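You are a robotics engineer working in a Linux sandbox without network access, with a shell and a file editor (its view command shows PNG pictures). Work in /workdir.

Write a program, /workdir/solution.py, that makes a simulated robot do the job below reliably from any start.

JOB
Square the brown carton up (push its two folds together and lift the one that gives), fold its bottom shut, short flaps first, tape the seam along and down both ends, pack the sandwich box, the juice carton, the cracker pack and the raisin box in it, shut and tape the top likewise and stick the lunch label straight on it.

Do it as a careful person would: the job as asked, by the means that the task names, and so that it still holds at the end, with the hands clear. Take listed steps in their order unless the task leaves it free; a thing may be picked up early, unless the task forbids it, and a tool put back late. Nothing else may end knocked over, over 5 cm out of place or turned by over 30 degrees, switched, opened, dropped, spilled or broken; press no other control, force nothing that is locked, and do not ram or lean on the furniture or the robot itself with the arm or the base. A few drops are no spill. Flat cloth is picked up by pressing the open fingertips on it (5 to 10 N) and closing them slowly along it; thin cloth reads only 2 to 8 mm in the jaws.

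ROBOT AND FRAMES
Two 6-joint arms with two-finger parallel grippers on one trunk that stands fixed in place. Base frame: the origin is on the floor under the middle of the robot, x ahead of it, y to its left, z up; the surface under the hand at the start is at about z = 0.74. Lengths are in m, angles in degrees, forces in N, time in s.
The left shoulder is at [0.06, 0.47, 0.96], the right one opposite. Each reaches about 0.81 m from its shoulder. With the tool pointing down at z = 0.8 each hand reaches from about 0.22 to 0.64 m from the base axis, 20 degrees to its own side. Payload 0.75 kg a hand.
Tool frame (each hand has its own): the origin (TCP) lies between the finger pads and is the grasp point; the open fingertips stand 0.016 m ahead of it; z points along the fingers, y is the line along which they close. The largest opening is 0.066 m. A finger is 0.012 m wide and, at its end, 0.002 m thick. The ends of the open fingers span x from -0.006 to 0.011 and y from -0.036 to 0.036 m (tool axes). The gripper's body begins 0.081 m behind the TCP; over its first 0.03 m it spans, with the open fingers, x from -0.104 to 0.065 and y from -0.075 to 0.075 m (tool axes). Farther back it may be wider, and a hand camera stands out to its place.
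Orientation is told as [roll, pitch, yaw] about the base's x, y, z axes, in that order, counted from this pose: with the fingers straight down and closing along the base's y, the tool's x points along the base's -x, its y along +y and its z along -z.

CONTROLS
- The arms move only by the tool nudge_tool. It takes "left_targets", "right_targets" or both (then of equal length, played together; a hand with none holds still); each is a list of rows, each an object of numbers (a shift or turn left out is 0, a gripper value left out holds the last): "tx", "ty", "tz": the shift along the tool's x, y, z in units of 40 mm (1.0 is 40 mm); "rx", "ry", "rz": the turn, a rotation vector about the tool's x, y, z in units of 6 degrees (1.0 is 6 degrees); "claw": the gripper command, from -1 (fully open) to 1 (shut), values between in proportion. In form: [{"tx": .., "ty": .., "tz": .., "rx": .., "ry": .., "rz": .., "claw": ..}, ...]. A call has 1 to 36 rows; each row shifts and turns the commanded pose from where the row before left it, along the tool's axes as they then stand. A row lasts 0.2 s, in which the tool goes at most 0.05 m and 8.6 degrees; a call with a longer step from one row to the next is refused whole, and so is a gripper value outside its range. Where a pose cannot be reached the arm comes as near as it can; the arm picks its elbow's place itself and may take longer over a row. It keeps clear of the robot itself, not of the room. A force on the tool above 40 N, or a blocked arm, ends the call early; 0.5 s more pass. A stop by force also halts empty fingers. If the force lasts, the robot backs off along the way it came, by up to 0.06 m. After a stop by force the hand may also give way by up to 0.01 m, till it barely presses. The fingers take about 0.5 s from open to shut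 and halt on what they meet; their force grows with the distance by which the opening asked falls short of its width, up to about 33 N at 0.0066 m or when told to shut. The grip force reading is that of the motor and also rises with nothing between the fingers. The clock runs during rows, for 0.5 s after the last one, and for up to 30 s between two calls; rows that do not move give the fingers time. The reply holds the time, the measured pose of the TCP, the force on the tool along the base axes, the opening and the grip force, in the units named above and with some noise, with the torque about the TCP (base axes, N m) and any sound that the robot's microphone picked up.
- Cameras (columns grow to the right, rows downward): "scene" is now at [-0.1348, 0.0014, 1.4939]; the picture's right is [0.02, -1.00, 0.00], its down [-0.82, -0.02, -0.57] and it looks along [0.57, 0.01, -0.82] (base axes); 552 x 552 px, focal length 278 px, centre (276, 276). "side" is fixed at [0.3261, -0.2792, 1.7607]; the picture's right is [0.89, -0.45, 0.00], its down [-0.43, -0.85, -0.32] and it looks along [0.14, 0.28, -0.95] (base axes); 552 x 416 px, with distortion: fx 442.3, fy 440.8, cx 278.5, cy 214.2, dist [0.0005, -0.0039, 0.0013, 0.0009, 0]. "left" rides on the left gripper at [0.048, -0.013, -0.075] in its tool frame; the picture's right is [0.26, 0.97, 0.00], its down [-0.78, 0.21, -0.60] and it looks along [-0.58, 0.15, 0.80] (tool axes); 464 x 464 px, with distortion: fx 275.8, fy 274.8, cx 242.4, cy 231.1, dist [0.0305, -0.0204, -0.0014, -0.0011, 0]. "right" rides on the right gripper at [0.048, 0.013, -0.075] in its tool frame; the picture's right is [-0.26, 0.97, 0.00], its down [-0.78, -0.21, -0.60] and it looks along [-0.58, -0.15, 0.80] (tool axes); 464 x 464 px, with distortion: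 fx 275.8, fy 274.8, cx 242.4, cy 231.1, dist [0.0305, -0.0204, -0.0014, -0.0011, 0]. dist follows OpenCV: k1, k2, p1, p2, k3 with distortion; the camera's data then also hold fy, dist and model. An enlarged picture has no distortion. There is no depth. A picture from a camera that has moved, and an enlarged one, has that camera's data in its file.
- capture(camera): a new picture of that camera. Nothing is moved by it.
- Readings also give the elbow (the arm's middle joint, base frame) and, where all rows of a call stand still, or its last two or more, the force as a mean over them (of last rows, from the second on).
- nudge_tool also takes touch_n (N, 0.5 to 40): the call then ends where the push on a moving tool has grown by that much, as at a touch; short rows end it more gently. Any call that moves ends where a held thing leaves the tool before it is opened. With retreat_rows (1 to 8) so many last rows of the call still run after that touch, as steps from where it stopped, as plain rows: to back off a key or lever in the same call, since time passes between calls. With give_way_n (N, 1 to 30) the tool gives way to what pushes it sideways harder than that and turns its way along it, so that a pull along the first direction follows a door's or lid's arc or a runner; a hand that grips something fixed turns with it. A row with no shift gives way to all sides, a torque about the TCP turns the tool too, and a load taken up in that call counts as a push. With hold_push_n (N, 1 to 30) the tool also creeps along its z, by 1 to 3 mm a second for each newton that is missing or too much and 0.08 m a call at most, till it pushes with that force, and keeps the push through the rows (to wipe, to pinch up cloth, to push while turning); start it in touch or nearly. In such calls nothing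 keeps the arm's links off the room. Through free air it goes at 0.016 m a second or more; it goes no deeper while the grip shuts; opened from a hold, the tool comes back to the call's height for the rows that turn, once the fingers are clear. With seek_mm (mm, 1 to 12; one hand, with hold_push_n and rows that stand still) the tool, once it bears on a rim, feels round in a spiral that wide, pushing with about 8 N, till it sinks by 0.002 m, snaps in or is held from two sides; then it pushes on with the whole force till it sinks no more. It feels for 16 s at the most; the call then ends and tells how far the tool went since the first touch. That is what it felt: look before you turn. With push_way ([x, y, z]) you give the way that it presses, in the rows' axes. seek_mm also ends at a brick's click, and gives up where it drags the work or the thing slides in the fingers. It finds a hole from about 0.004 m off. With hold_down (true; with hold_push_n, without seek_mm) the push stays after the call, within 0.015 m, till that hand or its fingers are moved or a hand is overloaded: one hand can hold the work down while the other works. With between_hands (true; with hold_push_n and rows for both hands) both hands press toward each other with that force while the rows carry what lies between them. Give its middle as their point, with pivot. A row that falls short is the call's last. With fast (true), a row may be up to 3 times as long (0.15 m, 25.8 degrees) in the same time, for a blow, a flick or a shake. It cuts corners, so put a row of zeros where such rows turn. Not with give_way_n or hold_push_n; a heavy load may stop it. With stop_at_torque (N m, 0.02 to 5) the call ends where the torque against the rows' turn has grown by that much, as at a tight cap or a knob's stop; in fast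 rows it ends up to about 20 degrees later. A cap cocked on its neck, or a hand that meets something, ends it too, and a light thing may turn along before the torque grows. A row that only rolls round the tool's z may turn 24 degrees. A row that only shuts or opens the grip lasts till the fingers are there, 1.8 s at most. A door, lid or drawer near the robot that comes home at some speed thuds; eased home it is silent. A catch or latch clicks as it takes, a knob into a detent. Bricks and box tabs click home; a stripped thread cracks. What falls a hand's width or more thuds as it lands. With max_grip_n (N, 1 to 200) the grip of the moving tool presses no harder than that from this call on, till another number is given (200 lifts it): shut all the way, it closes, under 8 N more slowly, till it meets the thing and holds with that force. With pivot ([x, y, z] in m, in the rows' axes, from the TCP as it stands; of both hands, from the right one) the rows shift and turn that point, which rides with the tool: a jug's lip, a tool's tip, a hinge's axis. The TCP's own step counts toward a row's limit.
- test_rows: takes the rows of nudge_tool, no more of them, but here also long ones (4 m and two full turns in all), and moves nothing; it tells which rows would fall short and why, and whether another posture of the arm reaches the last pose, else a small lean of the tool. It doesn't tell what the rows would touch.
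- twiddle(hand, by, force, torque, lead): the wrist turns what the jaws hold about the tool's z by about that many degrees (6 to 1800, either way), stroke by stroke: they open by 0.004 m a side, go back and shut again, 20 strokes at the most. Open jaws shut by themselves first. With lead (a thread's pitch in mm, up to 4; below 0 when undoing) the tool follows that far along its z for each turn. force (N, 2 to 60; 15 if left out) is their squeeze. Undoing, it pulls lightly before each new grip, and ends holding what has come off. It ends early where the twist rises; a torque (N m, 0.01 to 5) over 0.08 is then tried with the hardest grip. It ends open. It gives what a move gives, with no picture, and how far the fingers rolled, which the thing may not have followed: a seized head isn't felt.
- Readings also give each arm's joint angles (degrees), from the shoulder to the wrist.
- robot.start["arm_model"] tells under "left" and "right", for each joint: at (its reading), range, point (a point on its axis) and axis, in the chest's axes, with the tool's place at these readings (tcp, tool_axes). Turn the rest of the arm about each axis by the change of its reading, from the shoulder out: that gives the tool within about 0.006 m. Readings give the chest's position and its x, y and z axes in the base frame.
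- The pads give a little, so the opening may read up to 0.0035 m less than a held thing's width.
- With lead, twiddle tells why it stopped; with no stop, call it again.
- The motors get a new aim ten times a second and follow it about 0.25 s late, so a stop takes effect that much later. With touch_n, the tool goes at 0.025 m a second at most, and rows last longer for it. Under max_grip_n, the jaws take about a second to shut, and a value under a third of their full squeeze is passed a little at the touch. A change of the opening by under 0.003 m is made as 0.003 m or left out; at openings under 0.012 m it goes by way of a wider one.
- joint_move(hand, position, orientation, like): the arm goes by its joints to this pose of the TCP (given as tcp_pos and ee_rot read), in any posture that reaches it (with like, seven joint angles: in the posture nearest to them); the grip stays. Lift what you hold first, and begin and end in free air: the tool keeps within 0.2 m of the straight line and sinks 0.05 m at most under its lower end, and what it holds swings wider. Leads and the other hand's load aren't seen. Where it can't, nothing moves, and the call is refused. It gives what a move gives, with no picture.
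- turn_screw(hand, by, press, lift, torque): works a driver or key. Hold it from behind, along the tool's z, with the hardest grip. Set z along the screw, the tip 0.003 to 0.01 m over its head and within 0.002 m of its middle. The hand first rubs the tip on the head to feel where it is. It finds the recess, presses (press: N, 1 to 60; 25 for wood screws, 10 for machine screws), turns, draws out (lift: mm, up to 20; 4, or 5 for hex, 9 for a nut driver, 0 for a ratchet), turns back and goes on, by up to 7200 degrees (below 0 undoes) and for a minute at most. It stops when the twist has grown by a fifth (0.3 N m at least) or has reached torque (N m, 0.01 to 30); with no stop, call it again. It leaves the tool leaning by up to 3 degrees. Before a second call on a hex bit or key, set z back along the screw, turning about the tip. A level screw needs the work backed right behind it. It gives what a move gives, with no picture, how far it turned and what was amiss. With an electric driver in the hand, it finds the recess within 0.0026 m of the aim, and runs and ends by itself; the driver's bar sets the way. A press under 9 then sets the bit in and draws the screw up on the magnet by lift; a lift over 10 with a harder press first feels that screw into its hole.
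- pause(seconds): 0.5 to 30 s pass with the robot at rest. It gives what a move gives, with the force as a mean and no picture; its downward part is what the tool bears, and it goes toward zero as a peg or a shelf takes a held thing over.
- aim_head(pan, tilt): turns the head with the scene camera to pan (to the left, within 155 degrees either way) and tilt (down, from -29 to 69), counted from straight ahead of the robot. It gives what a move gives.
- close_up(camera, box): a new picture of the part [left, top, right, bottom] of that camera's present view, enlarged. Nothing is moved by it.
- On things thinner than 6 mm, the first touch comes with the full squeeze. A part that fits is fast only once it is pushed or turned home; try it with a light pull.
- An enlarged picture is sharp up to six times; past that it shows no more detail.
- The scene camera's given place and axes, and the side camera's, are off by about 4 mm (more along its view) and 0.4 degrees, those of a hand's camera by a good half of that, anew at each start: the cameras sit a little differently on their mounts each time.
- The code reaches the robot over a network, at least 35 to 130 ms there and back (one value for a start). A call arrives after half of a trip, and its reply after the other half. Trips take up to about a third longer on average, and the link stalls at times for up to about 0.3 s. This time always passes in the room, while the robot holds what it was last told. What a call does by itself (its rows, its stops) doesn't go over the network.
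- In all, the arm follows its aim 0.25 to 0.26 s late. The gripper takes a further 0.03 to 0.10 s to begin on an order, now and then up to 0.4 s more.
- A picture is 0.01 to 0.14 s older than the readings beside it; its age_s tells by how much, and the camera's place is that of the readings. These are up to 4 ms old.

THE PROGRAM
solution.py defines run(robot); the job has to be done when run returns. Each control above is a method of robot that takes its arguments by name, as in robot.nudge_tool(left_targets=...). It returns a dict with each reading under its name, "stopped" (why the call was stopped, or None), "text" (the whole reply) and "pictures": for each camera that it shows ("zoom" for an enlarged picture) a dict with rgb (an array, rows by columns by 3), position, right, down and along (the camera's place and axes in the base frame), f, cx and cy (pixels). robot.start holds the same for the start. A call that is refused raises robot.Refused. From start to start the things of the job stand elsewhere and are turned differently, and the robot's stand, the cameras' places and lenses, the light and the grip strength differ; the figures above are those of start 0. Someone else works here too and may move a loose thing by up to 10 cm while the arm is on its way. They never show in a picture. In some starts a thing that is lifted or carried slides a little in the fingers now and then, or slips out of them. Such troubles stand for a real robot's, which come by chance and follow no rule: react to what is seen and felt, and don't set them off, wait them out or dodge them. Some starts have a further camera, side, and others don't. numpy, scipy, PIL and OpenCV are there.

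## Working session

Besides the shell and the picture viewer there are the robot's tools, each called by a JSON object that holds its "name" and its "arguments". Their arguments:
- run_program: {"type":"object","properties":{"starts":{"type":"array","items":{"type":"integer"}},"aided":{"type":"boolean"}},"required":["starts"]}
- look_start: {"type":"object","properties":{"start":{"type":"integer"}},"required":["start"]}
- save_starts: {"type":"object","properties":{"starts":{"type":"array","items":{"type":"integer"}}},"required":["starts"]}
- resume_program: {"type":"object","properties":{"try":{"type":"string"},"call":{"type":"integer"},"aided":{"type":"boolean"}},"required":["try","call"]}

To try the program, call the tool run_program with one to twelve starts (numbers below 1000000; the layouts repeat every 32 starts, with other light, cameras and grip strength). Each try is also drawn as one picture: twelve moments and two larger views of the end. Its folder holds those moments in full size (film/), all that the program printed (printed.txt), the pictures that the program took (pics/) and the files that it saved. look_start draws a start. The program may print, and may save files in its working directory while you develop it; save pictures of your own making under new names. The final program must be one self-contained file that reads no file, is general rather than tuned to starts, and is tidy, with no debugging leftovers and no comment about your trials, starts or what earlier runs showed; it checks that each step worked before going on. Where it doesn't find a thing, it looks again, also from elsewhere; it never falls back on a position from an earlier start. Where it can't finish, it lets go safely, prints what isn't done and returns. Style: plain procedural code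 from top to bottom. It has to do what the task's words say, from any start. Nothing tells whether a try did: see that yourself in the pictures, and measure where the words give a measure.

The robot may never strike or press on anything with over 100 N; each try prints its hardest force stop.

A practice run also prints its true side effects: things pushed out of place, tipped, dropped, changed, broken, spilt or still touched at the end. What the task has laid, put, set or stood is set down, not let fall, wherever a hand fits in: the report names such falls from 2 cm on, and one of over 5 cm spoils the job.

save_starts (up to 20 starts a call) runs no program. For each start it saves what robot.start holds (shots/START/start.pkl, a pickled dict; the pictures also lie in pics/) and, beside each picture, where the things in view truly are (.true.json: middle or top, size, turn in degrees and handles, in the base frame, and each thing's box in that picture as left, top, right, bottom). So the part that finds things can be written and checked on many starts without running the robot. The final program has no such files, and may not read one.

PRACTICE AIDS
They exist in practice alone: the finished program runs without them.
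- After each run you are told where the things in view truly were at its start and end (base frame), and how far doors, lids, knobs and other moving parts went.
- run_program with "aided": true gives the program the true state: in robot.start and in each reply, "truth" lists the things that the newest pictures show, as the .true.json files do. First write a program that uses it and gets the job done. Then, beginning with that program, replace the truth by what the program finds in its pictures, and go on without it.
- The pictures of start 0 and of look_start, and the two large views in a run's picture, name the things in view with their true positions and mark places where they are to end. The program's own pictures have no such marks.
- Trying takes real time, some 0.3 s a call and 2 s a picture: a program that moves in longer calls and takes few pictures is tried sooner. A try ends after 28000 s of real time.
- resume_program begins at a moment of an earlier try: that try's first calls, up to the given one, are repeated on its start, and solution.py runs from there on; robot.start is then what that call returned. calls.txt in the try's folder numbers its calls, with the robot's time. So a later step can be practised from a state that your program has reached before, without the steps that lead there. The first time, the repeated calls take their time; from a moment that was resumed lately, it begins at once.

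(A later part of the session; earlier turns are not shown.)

{"name": "run_program", "arguments": {"starts": [3014,4042,5009,6003,7020,8023]}}

```text
start 3014: the program ran to its end; ended at 1132 s after 588 calls; force stops 0; side effects: none; picture: runs/113_start3014/film.png
truly, at the start (base frame, m): sandwich box middle [0.574, 0.123, 0.764], turned -175.0 degrees; brown carton inside top [0.428, -0.042, 0.818], turned -111.0 degrees; juice carton middle [0.568, 0.201, 0.763], turned -175.0 degrees; cracker pack middle [0.561, 0.274, 0.758], turned -175.0 degrees; raisin box middle [0.556, 0.343, 0.755], turned -175.0 degrees; lunch label middle [0.558, -0.363, 0.815], turned -98.0 degrees; brown carton back bottom flap middle [0.333, -0.166, 0.751], turned to 0.0 degrees (shut 90.0, open 0.0); brown carton back wall middle [0.416, -0.198, 0.751], turned to 178.0 degrees (shut 90.0, open 0.0); brown carton front bottom flap middle [0.386, -0.026, 0.742], turned to 0.0 degrees (shut 90.0, open 0.0); brown carton left bottom flap middle [0.4, 0.001, 0.748], turned to 0.0 degrees (shut 90.0, open 0.0); brown carton left wall middle [0.48, -0.029, 0.748], turned to 2.0 degrees (shut 90.0, open 0.0); brown carton back top flap middle [0.499, -0.229, 0.751], turned to 0.0 degrees (shut 90.0, open 0.0); brown carton front top flap middle [0.552, -0.089, 0.742], turned to 0.0 degrees (shut 90.0, open 0.0); brown carton left top flap middle [0.559, -0.059, 0.748], turned to 0.0 degrees (shut 90.0, open 0.0); label feeder middle [0.584, -0.366, 0.777], turned -98.0 degrees; red tape gun middle [0.406, -0.473, 0.769], turned -80.0 degrees
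truly, at the end (base frame, m): brown carton middle [0.4, 0.016, 0.792], turned -30.0 degrees; sandwich box middle [0.309, -0.01, 0.767], turned 58.0 degrees; brown carton inside top [0.361, -0.05, 0.748], turned -30.0 degrees; juice carton middle [0.42, -0.073, 0.766], turned 58.0 degrees; cracker pack middle [0.369, -0.041, 0.757], turned -120.0 degrees; raisin box middle [0.381, -0.023, 0.782], turned -120.0 degrees; lunch label middle [0.353, -0.07, 0.845], turned -121.0 degrees; red tape gun middle [0.396, -0.458, 0.769], turned -79.0 degrees; brown carton back wall middle [0.326, -0.119, 0.792], turned to 91.7 degrees (shut 90.0, open 0.0); brown carton back top flap middle [0.345, -0.086, 0.843], turned to 90.2 degrees (shut 90.0, open 0.0)
truly, parts that move: brown carton back bottom flap turns from 90 (shut) to 0 (open) degrees: 0 at the start, 0 to 90.4 on the way, 90 at the end; brown carton back wall turns from 90 (shut) to 0 (open) degrees: 178 at the start, 45 to 178 on the way, 91.7 at the end; brown carton front bottom flap turns from 90 (shut) to 0 (open) degrees: 0 at the start, -1.3 to 90.3 on the way, 90 at the end; brown carton left bottom flap turns from 90 (shut) to 0 (open) degrees: 0 at the start, 0 to 134 on the way, 89.7 at the end; brown carton left wall turns from 90 (shut) to 0 (open) degrees: 2 at the start, 2 to 135 on the way, 88.3 at the end; brown carton back top flap turns from 90 (shut) to 0 (open) degrees: 0 at the start, -1.4 to 90.3 on the way, 90.2 at the end; brown carton front top flap turns from 90 (shut) to 0 (open) degrees: 0 at the start, 0 to 90.3 on the way, 90.2 at the end; brown carton left top flap turns from 90 (shut) to 0 (open) degrees: 0 at the start, 0 to 124.4 on the way, 89.9 at the end
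Starting the step anew, since the raisin box has been moved.
The carton is packed, taped and labelled.

start 4042: the program ran to its end; ended at 1045 s after 560 calls; force stops 0; side effects: none; picture: runs/113_start4042/film.png
truly, at the start (base frame, m): brown carton middle [0.498, -0.055, 0.742], turned -73.0 degrees; sandwich box middle [0.569, 0.379, 0.764], turned 2.0 degrees; brown carton inside top [0.456, -0.068, 0.818], turned -73.0 degrees; juice carton middle [0.572, 0.301, 0.763], turned 2.0 degrees; cracker pack middle [0.574, 0.228, 0.758], turned 2.0 degrees; raisin box middle [0.576, 0.158, 0.755], turned 2.0 degrees; lunch label middle [0.612, -0.365, 0.815], turned -85.0 degrees; brown carton left bottom flap middle [0.408, -0.052, 0.748], turned to 0.0 degrees (shut 90.0, open 0.0); brown carton front bottom flap middle [0.413, -0.082, 0.742], turned to 0.0 degrees (shut 90.0, open 0.0); brown carton back bottom flap middle [0.458, -0.225, 0.751], turned to 0.0 degrees (shut 90.0, open 0.0); brown carton left wall middle [0.489, -0.027, 0.748], turned to 2.0 degrees (shut 90.0, open 0.0); brown carton back wall middle [0.542, -0.199, 0.751], turned to 178.0 degrees (shut 90.0, open 0.0); brown carton left top flap middle [0.571, -0.002, 0.748], turned to 0.0 degrees (shut 90.0, open 0.0); brown carton front top flap middle [0.583, -0.029, 0.742], turned to 0.0 degrees (shut 90.0, open 0.0); brown carton back top flap middle [0.627, -0.172, 0.751], turned to 0.0 degrees (shut 90.0, open 0.0)
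truly, at the end (base frame, m): brown carton middle [0.432, 0.008, 0.792], turned -30.0 degrees; sandwich box middle [0.34, -0.024, 0.767], turned 58.0 degrees; brown carton inside top [0.394, -0.059, 0.748], turned -30.0 degrees; juice carton middle [0.451, -0.09, 0.766], turned 58.0 degrees; cracker pack middle [0.401, -0.055, 0.757], turned -120.0 degrees; raisin box middle [0.41, -0.03, 0.782], turned 59.0 degrees; lunch label middle [0.384, -0.081, 0.845], turned -120.0 degrees; red tape gun middle [0.433, -0.464, 0.769], turned -89.0 degrees; brown carton back wall middle [0.362, -0.129, 0.792], turned to 92.6 degrees (shut 90.0, open 0.0); brown carton back top flap middle [0.38, -0.096, 0.843], turned to 90.1 degrees (shut 90.0, open 0.0)
truly, parts that move: brown carton left bottom flap turns from 90 (shut) to 0 (open) degrees: 0 at the start, 0 to 135.4 on the way, 89.7 at the end; brown carton front bottom flap turns from 90 (shut) to 0 (open) degrees: 0 at the start, -1.7 to 90.3 on the way, 90 at the end; brown carton back bottom flap turns from 90 (shut) to 0 (open) degrees: 0 at the start, 0 to 90.3 on the way, 90 at the end; brown carton left wall turns from 90 (shut) to 0 (open) degrees: 2 at the start, 2 to 135 on the way, 87.4 at the end; brown carton back wall turns from 90 (shut) to 0 (open) degrees: 178 at the start, 45 to 178 on the way, 92.6 at the end; brown carton left top flap turns from 90 (shut) to 0 (open) degrees: 0 at the start, 0 to 128 on the way, 89.9 at the end; brown carton front top flap turns from 90 (shut) to 0 (open) degrees: 0 at the start, 0 to 90.3 on the way, 90.2 at the end; brown carton back top flap turns from 90 (shut) to 0 (open) degrees: 0 at the start, -2.3 to 90.3 on the way, 90.1 at the end
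Starting the step anew, since a move was cut short (stopped in row 3 (left hand): the held thing left the tool).
Starting the step anew, since a move was cut short (stopped in row 5 (left hand): the held thing left the tool).
The carton is packed, taped and labelled.

start 5009: the program ran to its end; ended at 1070 s after 567 calls; force stops 0; side effects: none; picture: runs/113_start5009/film.png
truly, at the start (base frame, m): brown carton middle [0.457, 0.02, 0.742], turned -91.0 degrees; sandwich box middle [0.56, 0.342, 0.764], turned -85.0 degrees; brown carton inside top [0.412, 0.02, 0.819], turned -91.0 degrees; juice carton middle [0.482, 0.335, 0.763], turned -85.0 degrees; cracker pack middle [0.409, 0.328, 0.758], turned -85.0 degrees; raisin box middle [0.34, 0.322, 0.755], turned -85.0 degrees; lunch label middle [0.51, -0.329, 0.815], turned -91.0 degrees; lunch tray middle [0.452, 0.332, 0.745], turned -85.0 degrees; brown carton front bottom flap middle [0.368, 0.021, 0.742], turned to 0.0 degrees (shut 90.0, open 0.0); brown carton left bottom flap middle [0.373, 0.051, 0.749], turned to 0.0 degrees (shut 90.0, open 0.0); brown carton back bottom flap middle [0.365, -0.129, 0.751], turned to 0.2 degrees (shut 90.0, open 0.0); brown carton left wall middle [0.457, 0.05, 0.749], turned to 2.0 degrees (shut 90.0, open 0.0); brown carton back wall middle [0.454, -0.13, 0.751], turned to 178.0 degrees (shut 90.0, open 0.0); brown carton left top flap middle [0.542, 0.048, 0.749], turned to 0.0 degrees (shut 90.0, open 0.0); brown carton front top flap middle [0.546, 0.018, 0.742], turned to 0.0 degrees (shut 90.0, open 0.0); brown carton back top flap middle [0.543, -0.132, 0.751], turned to 0.0 degrees (shut 90.0, open 0.0)
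truly, at the end (base frame, m): brown carton middle [0.377, 0.02, 0.792], turned -27.0 degrees; sandwich box middle [0.287, -0.018, 0.767], turned 63.0 degrees; brown carton inside top [0.342, -0.048, 0.748], turned -27.0 degrees; juice carton middle [0.399, -0.071, 0.766], turned 63.0 degrees; cracker pack middle [0.347, -0.04, 0.757], turned 61.0 degrees; raisin box middle [0.359, -0.023, 0.782], turned 61.0 degrees; lunch label middle [0.335, -0.07, 0.845], turned -118.0 degrees; red tape gun middle [0.372, -0.365, 0.769], turned -87.0 degrees; lunch tray middle [0.452, 0.332, 0.745], turned -85.0 degrees; brown carton back wall middle [0.311, -0.119, 0.792], turned to 91.7 degrees (shut 90.0, open 0.0); brown carton back top flap middle [0.328, -0.085, 0.843], turned to 90.2 degrees (shut 90.0, open 0.0)
truly, parts that move: brown carton front bottom flap turns from 90 (shut) to 0 (open) degrees: 0 at the start, -1.3 to 90.3 on the way, 90 at the end; brown carton left bottom flap turns from 90 (shut) to 0 (open) degrees: 0 at the start, 0 to 135 on the way, 89.7 at the end; brown carton back bottom flap turns from 90 (shut) to 0 (open) degrees: 0.2 at the start, 0.2 to 90.3 on the way, 90 at the end; brown carton left wall turns from 90 (shut) to 0 (open) degrees: 2 at the start, 2 to 135 on the way, 88.3 at the end; brown carton back wall turns from 90 (shut) to 0 (open) degrees: 178 at the start, 45 to 178 on the way, 91.7 at the end; brown carton left top flap turns from 90 (shut) to 0 (open) degrees: 0 at the start, 0 to 123 on the way, 89.9 at the end; brown carton front top flap turns from 90 (shut) to 0 (open) degrees: 0 at the start, -1.3 to 90.3 on the way, 90.2 at the end; brown carton back top flap turns from 90 (shut) to 0 (open) degrees: 0 at the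 start, -2.5 to 90.3 on the way, 90.2 at the end
Starting the step anew, since a move was cut short (stopped in row 1 (left hand): the held thing left the tool).
Starting the step anew, since a move was cut short (stopped in row 1 (left hand): the held thing left the tool).
Starting the step anew, since the raisin box has been moved.
The carton is packed, taped and labelled.

start 6003: the program ran to its end; ended at 971 s after 518 calls; force stops 0; side effects: none; picture: runs/113_start6003/film.png
truly, at the start (base frame, m): brown carton middle [0.521, -0.018, 0.742], turned -98.0 degrees; sandwich box middle [0.454, 0.428, 0.764], turned 34.0 degrees; brown carton inside top [0.477, -0.011, 0.818], turned -98.0 degrees; juice carton middle [0.497, 0.363, 0.763], turned 34.0 degrees; cracker pack middle [0.538, 0.302, 0.758], turned 34.0 degrees; raisin box middle [0.577, 0.244, 0.755], turned 34.0 degrees; lunch label middle [0.596, -0.382, 0.815], turned -71.0 degrees; brown carton back bottom flap middle [0.412, -0.153, 0.751], turned to 0.0 degrees (shut 90.0, open 0.0); brown carton front bottom flap middle [0.433, -0.005, 0.742], turned to 0.0 degrees (shut 90.0, open 0.0); brown carton left bottom flap middle [0.441, 0.024, 0.748], turned to 0.0 degrees (shut 90.0, open 0.0); brown carton back wall middle [0.5, -0.166, 0.751], turned to 178.0 degrees (shut 90.0, open 0.0); brown carton left wall middle [0.525, 0.012, 0.748], turned to 2.0 degrees (shut 90.0, open 0.0); brown carton back top flap middle [0.588, -0.179, 0.751], turned to 0.0 degrees (shut 90.0, open 0.0); brown carton left top flap middle [0.61, 0.0, 0.748], turned to 0.0 degrees (shut 90.0, open 0.0); brown carton front top flap middle [0.609, -0.03, 0.742], turned to 0.0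 degrees (shut 90.0, open 0.0); lunch tray middle [0.514, 0.338, 0.745], turned 34.0 degrees
truly, at the end (base frame, m): brown carton middle [0.395, 0.021, 0.792], turned -30.0 degrees; sandwich box middle [0.304, -0.018, 0.767], turned 58.0 degrees; juice carton middle [0.416, -0.072, 0.766], turned 60.0 degrees; cracker pack middle [0.365, -0.04, 0.757], turned 59.0 degrees; raisin box middle [0.377, -0.024, 0.782], turned 59.0 degrees; lunch label middle [0.353, -0.063, 0.845], turned -118.0 degrees; red tape gun middle [0.42, -0.419, 0.769], turned -94.0 degrees; brown carton back wall middle [0.325, -0.115, 0.792], turned to 92.6 degrees (shut 90.0, open 0.0); brown carton back top flap middle [0.344, -0.082, 0.843], turned to 90.2 degrees (shut 90.0, open 0.0)
truly, parts that move: brown carton back bottom flap turns from 90 (shut) to 0 (open) degrees: 0 at the start, -1.4 to 90.4 on the way, 90 at the end; brown carton front bottom flap turns from 90 (shut) to 0 (open) degrees: 0 at the start, -1.5 to 90.3 on the way, 90 at the end; brown carton left bottom flap turns from 90 (shut) to 0 (open) degrees: 0 at the start, 0 to 134.4 on the way, 89.7 at the end; brown carton back wall turns from 90 (shut) to 0 (open) degrees: 178 at the start, 45 to 178 on the way, 92.6 at the end; brown carton left wall turns from 90 (shut) to 0 (open) degrees: 2 at the start, 2 to 135 on the way, 87.4 at the end; brown carton back top flap turns from 90 (shut) to 0 (open) degrees: 0 at the start, -1.5 to 90.3 on the way, 90.2 at the end; brown carton left top flap turns from 90 (shut) to 0 (open) degrees: 0 at the start, 0 to 120.8 on the way, 89.9 at the end; brown carton front top flap turns from 90 (shut) to 0 (open) degrees: 0 at the start, 0 to 90.3 on the way, 90.2 at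 the end
The carton is packed, taped and labelled.

start 7020: the program ran to its end; ended at 1291 s after 711 calls; force stops 0; side effects: none; picture: runs/113_start7020/film.png
truly, at the start (base frame, m): brown carton middle [0.436, 0.093, 0.742], turned -92.0 degrees; sandwich box middle [0.323, 0.487, 0.764], turned 45.0 degrees; brown carton inside top [0.391, 0.094, 0.819], turned -92.0 degrees; juice carton middle [0.378, 0.431, 0.763], turned 45.0 degrees; cracker pack middle [0.429, 0.379, 0.758], turned 45.0 degrees; raisin box middle [0.478, 0.329, 0.755], turned 45.0 degrees; lunch label middle [0.448, -0.251, 0.815], turned -96.0 degrees; cane basket middle [0.545, -0.478, 0.76], turned -90.0 degrees; red napkin middle [0.573, -0.495, 0.765], its own corners [[0.52, -0.403, 0.746], [0.52, -0.548, 0.747], [0.6, -0.587, 0.789], [0.634, -0.407, 0.746]], 35% lying open; lunch tray middle [0.399, 0.41, 0.745], turned 45.0 degrees; red tape gun middle [0.315, -0.28, 0.769], turned -92.0 degrees; label feeder middle [0.474, -0.254, 0.777], turned -96.0 degrees; brown carton left bottom flap middle [0.352, 0.125, 0.748], turned to 0.0 degrees (shut 90.0, open 0.0); brown carton left wall middle [0.437, 0.123, 0.748], turned to 2.0 degrees (shut 90.0, open 0.0); brown carton left top flap middle [0.522, 0.12, 0.748], turned to 0.0 degrees (shut 90.0, open 0.0); brown carton front bottom flap middle [0.347, 0.095, 0.742], turned to 0.0 degrees (shut 90.0, open 0.0)
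truly, at the end (base frame, m): sandwich box middle [0.283, -0.017, 0.767], turned 53.0 degrees; brown carton inside top [0.332, -0.058, 0.748], turned -35.0 degrees; juice carton middle [0.387, -0.089, 0.766], turned 54.0 degrees; cracker pack middle [0.341, -0.049, 0.757], turned 55.0 degrees; raisin box middle [0.352, -0.037, 0.782], turned 55.0 degrees; lunch label middle [0.448, -0.251, 0.815], turned -96.0 degrees; red tape gun middle [0.247, -0.212, 0.789], turned -67.0 degrees; lunch tray middle [0.399, 0.41, 0.745], turned 45.0 degrees; brown carton back top flap middle [0.31, -0.099, 0.867], turned to 52.0 degrees (shut 90.0, open 0.0); brown carton back wall middle [0.292, -0.124, 0.792], turned to 92.0 degrees (shut 90.0, open 0.0); label feeder middle [0.474, -0.254, 0.777], turned -96.0 degrees; brown carton right top flap middle [0.39, -0.1, 0.84], turned to 88.6 degrees (shut 90.0, open 0.0)
truly, parts that move: brown carton left bottom flap turns from 90 (shut) to 0 (open) degrees: 0 at the start, 0 to 133.2 on the way, 89.7 at the end; brown carton left wall turns from 90 (shut) to 0 (open) degrees: 2 at the start, 2 to 135 on the way, 88 at the end; brown carton left top flap turns from 90 (shut) to 0 (open) degrees: 0 at the start, 0 to 126.2 on the way, 88.6 at the end; brown carton front bottom flap turns from 90 (shut) to 0 (open) degrees: 0 at the start, -2.1 to 90.3 on the way, 90 at the end; brown carton back bottom flap turns from 90 (shut) to 0 (open) degrees: 0.5 at the start, 0.4 to 90.4 on the way, 90 at the end; brown carton back wall turns from 90 (shut) to 0 (open) degrees: 178 at the start, 45 to 178 on the way, 92 at the end; brown carton front top flap turns from 90 (shut) to 0 (open) degrees: 0 at the start, 0 to 90.3 on the way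, 52.6 at the end; brown carton back top flap turns from 90 (shut) to 0 (open) degrees: 0 at the start, -1.3 to 90.3 on the way, 52 at the end
Starting the step anew, since a move was cut short (stopped in row 3 (left hand): the held thing left the tool).
Starting the step anew, since a move was cut short (stopped in row 16 (right hand): the held thing left the tool).
Starting the step anew, since the tape gun is not to be seen.
Starting the step anew, since the tape gun is not to be seen.
Starting the step anew, since the tape gun has been moved.
Starting the step anew, since the tape gun has been moved.
Starting the step anew, since the tape gun is not to be seen.
Starting the step anew, since the tape gun is not to be seen.
Starting the step anew, since the tape gun is not to be seen.
Starting the step anew, since the tape gun is not to be seen.
Starting the step anew, since the tape gun is not to be seen.
Starting the step anew, since the tape gun is not to be seen.
Starting the step anew, since the tape gun is not to be seen.
Stopped, since the tape gun is not to be seen. Not done: tape the top; stick the label on

start 8023: the program ran to its end; ended at 1002 s after 528 calls; force stops 0; side effects: none; picture: runs/113_start8023/film.png
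truly, at the start (base frame, m): brown carton middle [0.488, 0.184, 0.742], turned -80.0 degrees; sandwich box middle [0.342, 0.429, 0.764], turned 83.0 degrees; brown carton inside top [0.444, 0.177, 0.818], turned -80.0 degrees; juice carton middle [0.419, 0.419, 0.763], turned 83.0 degrees; cracker pack middle [0.491, 0.41, 0.758], turned 83.0 degrees; raisin box middle [0.561, 0.401, 0.755], turned 83.0 degrees; lunch label middle [0.544, -0.273, 0.815], turned -96.0 degrees; brown carton back bottom flap middle [0.425, 0.022, 0.751], turned to 0.0 degrees (shut 90.0, open 0.0); lunch tray middle [0.449, 0.415, 0.745], turned 83.0 degrees; brown carton front bottom flap middle [0.4, 0.17, 0.742], turned to 0.0 degrees (shut 90.0, open 0.0); brown carton back wall middle [0.512, 0.037, 0.751], turned to 178.0 degrees (shut 90.0, open 0.0); brown carton left bottom flap middle [0.399, 0.2, 0.748], turned to 0.0 degrees (shut 90.0, open 0.0); brown carton left wall middle [0.483, 0.214, 0.748], turned to 2.0 degrees (shut 90.0, open 0.0); red tape gun middle [0.363, -0.249, 0.769], turned -101.0 degrees; brown carton left top flap middle [0.566, 0.228, 0.748], turned to 0.0 degrees (shut 90.0, open 0.0); brown carton back top flap middle [0.6, 0.051, 0.751], turned to 0.0 degrees (shut 90.0, open 0.0)
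truly, at the end (base frame, m): brown carton middle [0.396, 0.016, 0.792], turned -30.0 degrees; sandwich box middle [0.3, -0.019, 0.767], turned 61.0 degrees; brown carton inside top [0.358, -0.051, 0.748], turned -30.0 degrees; juice carton middle [0.411, -0.079, 0.766], turned 61.0 degrees; cracker pack middle [0.361, -0.046, 0.757], turned 61.0 degrees; raisin box middle [0.369, -0.03, 0.782], turned 60.0 degrees; lunch label middle [0.345, -0.071, 0.845], turned -119.0 degrees; red tape gun middle [0.34, -0.273, 0.769], turned -81.0 degrees; lunch tray middle [0.449, 0.415, 0.745], turned 83.0 degrees; brown carton back wall middle [0.323, -0.119, 0.792], turned to 91.7 degrees (shut 90.0, open 0.0); brown carton back top flap middle [0.342, -0.086, 0.843], turned to 90.2 degrees (shut 90.0, open 0.0)
truly, parts that move: brown carton back bottom flap turns from 90 (shut) to 0 (open) degrees: 0 at the start, 0 to 90.3 on the way, 90 at the end; brown carton front bottom flap turns from 90 (shut) to 0 (open) degrees: 0 at the start, -1.3 to 90.3 on the way, 90 at the end; brown carton back wall turns from 90 (shut) to 0 (open) degrees: 178 at the start, 45 to 178 on the way, 91.7 at the end; brown carton left bottom flap turns from 90 (shut) to 0 (open) degrees: 0 at the start, 0 to 134 on the way, 89.7 at the end; brown carton left wall turns from 90 (shut) to 0 (open) degrees: 2 at the start, 2 to 135 on the way, 88.3 at the end; brown carton left top flap turns from 90 (shut) to 0 (open) degrees: 0 at the start, 0 to 124.8 on the way, 89.9 at the end; brown carton back top flap turns from 90 (shut) to 0 (open) degrees: 0 at the start, -2.4 to 90.3 on the way, 90.2 at the end; brown carton front top flap turns from 90 (shut) to 0 (open) degrees: 0 at the start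, 0 to 90.3 on the way, 90.2 at the end
The carton is packed, taped and labelled.
```

View /workdir/runs/113_start7020/film.png

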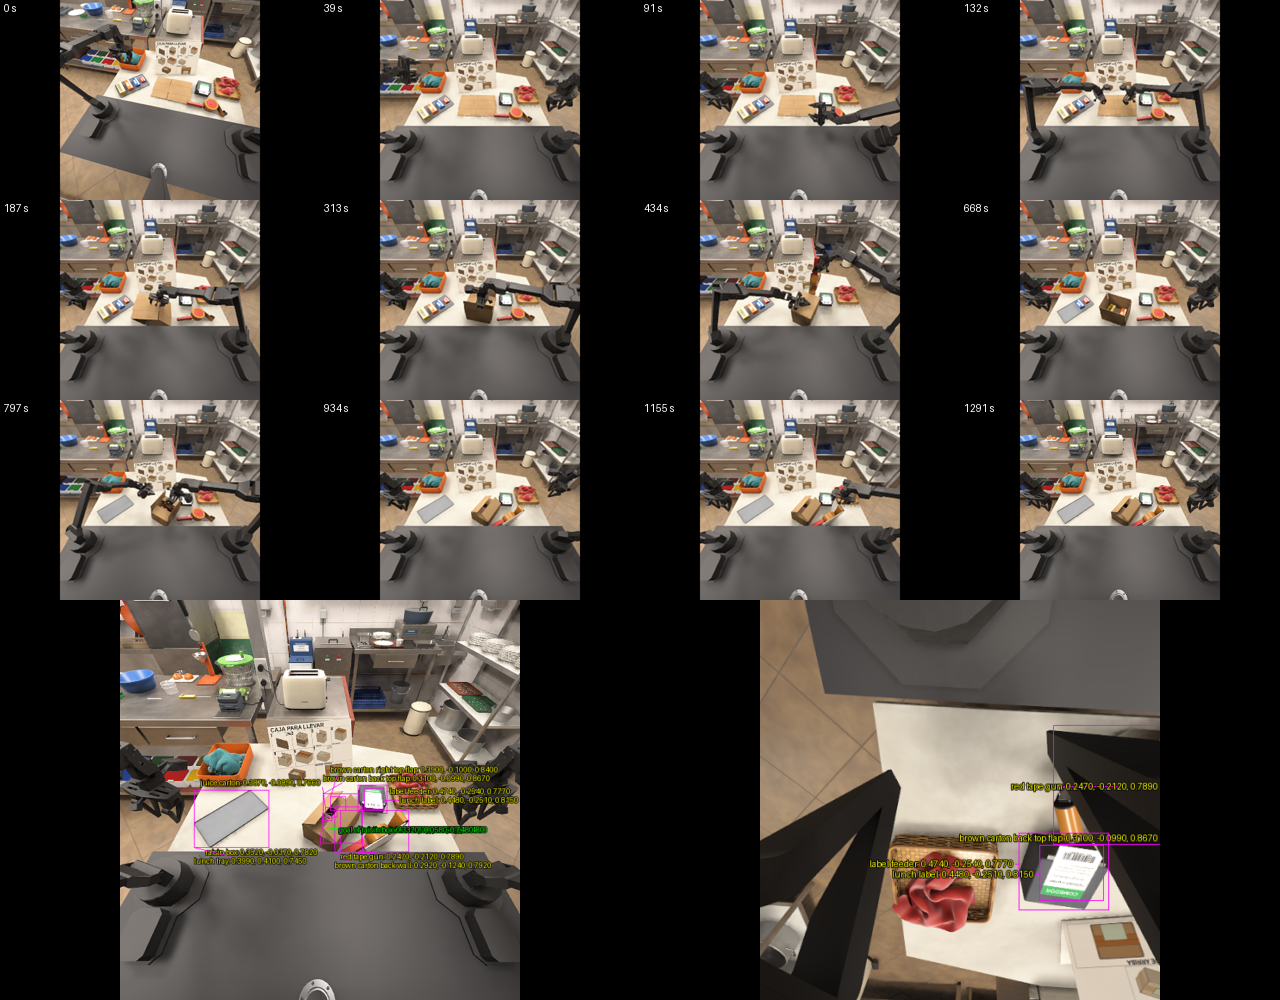

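```bash
cd /workdir && grep -n "" runs/113_start7020/calls.txt | sed -n 470,560p | cut -c1-170; ls runs/113_start7020/pics | grep png | sort -n | tail -120 | tr '\n' ' '; wc -l src/*
```

```text
470:470 915.6 s nudge_tool
471:471 917.5 s nudge_tool
472:472 918.8 s nudge_tool
473:473 921.4 s nudge_tool
474:474 921.6 s close_up
475:475 922.9 s close_up
476:476 923.2 s close_up
477:477 924.8 s nudge_tool
478:478 924.9 s capture
479:479 928.4 s nudge_tool
480:480 928.5 s capture
481:481 934.0 s nudge_tool
482:482 934.1 s capture
483:483 937.2 s nudge_tool
484:484 937.3 s capture
485:485 940.3 s nudge_tool
486:486 940.4 s capture
487:487 945.5 s nudge_tool
488:488 945.7 s capture
489:489 946.6 s joint_move
490:490 947.9 s nudge_tool
491:491 949.7 s nudge_tool
492:492 950.6 s joint_move
493:493 951.8 s nudge_tool
494:494 953.6 s nudge_tool
495:495 954.9 s nudge_tool
496:496 957.9 s nudge_tool
497:497 958.0 s close_up
498:498 959.4 s close_up
499:499 959.7 s close_up
500:500 961.4 s nudge_tool
501:501 961.5 s capture
502:502 964.7 s nudge_tool
503:503 964.9 s capture
504:504 970.4 s nudge_tool
505:505 970.5 s capture
506:506 973.7 s nudge_tool
507:507 973.9 s capture
508:508 974.1 s close_up
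509:509 978.1 s nudge_tool
510:510 979.2 s nudge_tool
511:511 979.3 s capture
512:512 980.2 s joint_move
513:513 981.6 s nudge_tool
514:514 983.5 s nudge_tool
515:515 984.4 s joint_move
516:516 985.6 s nudge_tool
517:517 987.4 s nudge_tool
518:518 988.7 s nudge_tool
519:519 992.8 s nudge_tool
520:520 992.9 s close_up
521:521 994.3 s close_up
522:522 994.6 s close_up
523:523 996.2 s nudge_tool
524:524 996.4 s capture
525:525 999.6 s nudge_tool
526:526 999.7 s capture
527:527 1005.2 s nudge_tool
528:528 1005.3 s capture
529:529 1008.4 s nudge_tool
530:530 1008.5 s capture
531:531 1008.8 s close_up
532:532 1013.0 s nudge_tool
533:533 1014.0 s nudge_tool
534:534 1014.2 s capture
535:535 1015.0 s joint_move
536:536 1016.3 s nudge_tool
537:537 1018.1 s nudge_tool
538:538 1019.0 s joint_move
539:539 1020.2 s nudge_tool
540:540 1022.1 s nudge_tool
541:541 1023.4 s nudge_tool
542:542 1027.5 s nudge_tool
543:543 1027.6 s close_up
544:544 1029.0 s close_up
545:545 1029.3 s close_up
546:546 1030.9 s nudge_tool
547:547 1031.1 s capture
548:548 1034.3 s nudge_tool
549:549 1034.4 s capture
550:550 1039.9 s nudge_tool
551:551 1040.1 s capture
552:552 1043.1 s nudge_tool
553:553 1043.2 s capture
554:554 1046.3 s nudge_tool
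555:555 1046.4 s capture
556:556 1051.5 s nudge_tool
557:557 1051.6 s capture
558:558 1052.6 s joint_move
559:559 1053.8 s nudge_tool
560:560 1055.7 s nudge_tool
409_zoom.png 410_zoom.png 411_zoom.png 412_zoom.png 416_left.png 423_zoom.png 429_zoom.png 430_zoom.png 431_zoom.png 434_zoom.png 442_zoom.png 443_zoom.png 446_zoom.png 453_zoom.png 454_zoom.png 459_zoom.png 483_zoom.png 484_zoom.png 485_zoom.png 486_zoom.png 489_right.png 503_zoom.png 504_zoom.png 505_zoom.png 507_right.png 509_right.png 511_right.png 513_right.png 515_right.png 517_right.png 526_zoom.png 527_zoom.png 528_zoom.png 530_right.png 532_right.png 535_right.png 537_right.png 539_right.png 541_right.png 550_zoom.png 551_zoom.png 552_zoom.png 554_right.png 556_right.png 558_right.png 560_right.png 561_zoom.png 564_right.png 574_zoom.png 575_zoom.png 576_zoom.png 578_right.png 580_right.png 582_right.png 584_right.png 585_zoom.png 588_right.png 597_zoom.png 598_zoom.png 599_zoom.png 601_right.png 603_right.png 606_right.png 608_right.png 610_right.png 612_right.png 621_zoom.png 622_zoom.png 623_zoom.png 625_right.png 627_right.png 629_right.png 631_right.png 633_right.png 635_right.png 645_zoom.png 646_zoom.png 647_zoom.png 649_right.png 651_right.png 653_right.png 655_right.png 657_right.png 659_right.png 668_zoom.png 669_zoom.png 670_zoom.png 672_right.png 674_right.png 676_right.png 678_right.png 681_right.png 683_right.png 692_zoom.png 693_zoom.png 694_zoom.png 696_right.png 698_right.png 700_right.png 702_right.png 704_right.png 706_right.png 715_zoom.png 716_zoom.png 717_zoom.png 719_right.png 721_right.png 724_right.png 726_right.png 728_right.png 730_right.png 739_zoom.png 740_zoom.png 741_zoom.png 743_right.png 745_right.png 747_right.png 749_right.png 751_right.png 753_right.png    536 src/00_base.py
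   318 src/10_vision.py
   109 src/20_flat.py
   155 src/30_things.py
   191 src/40_carton.py
   299 src/45_square.py
   132 src/50_shut.py
   274 src/55_tape.py
   212 src/60_pack.py
    84 src/80_run.py
  2310 total
```

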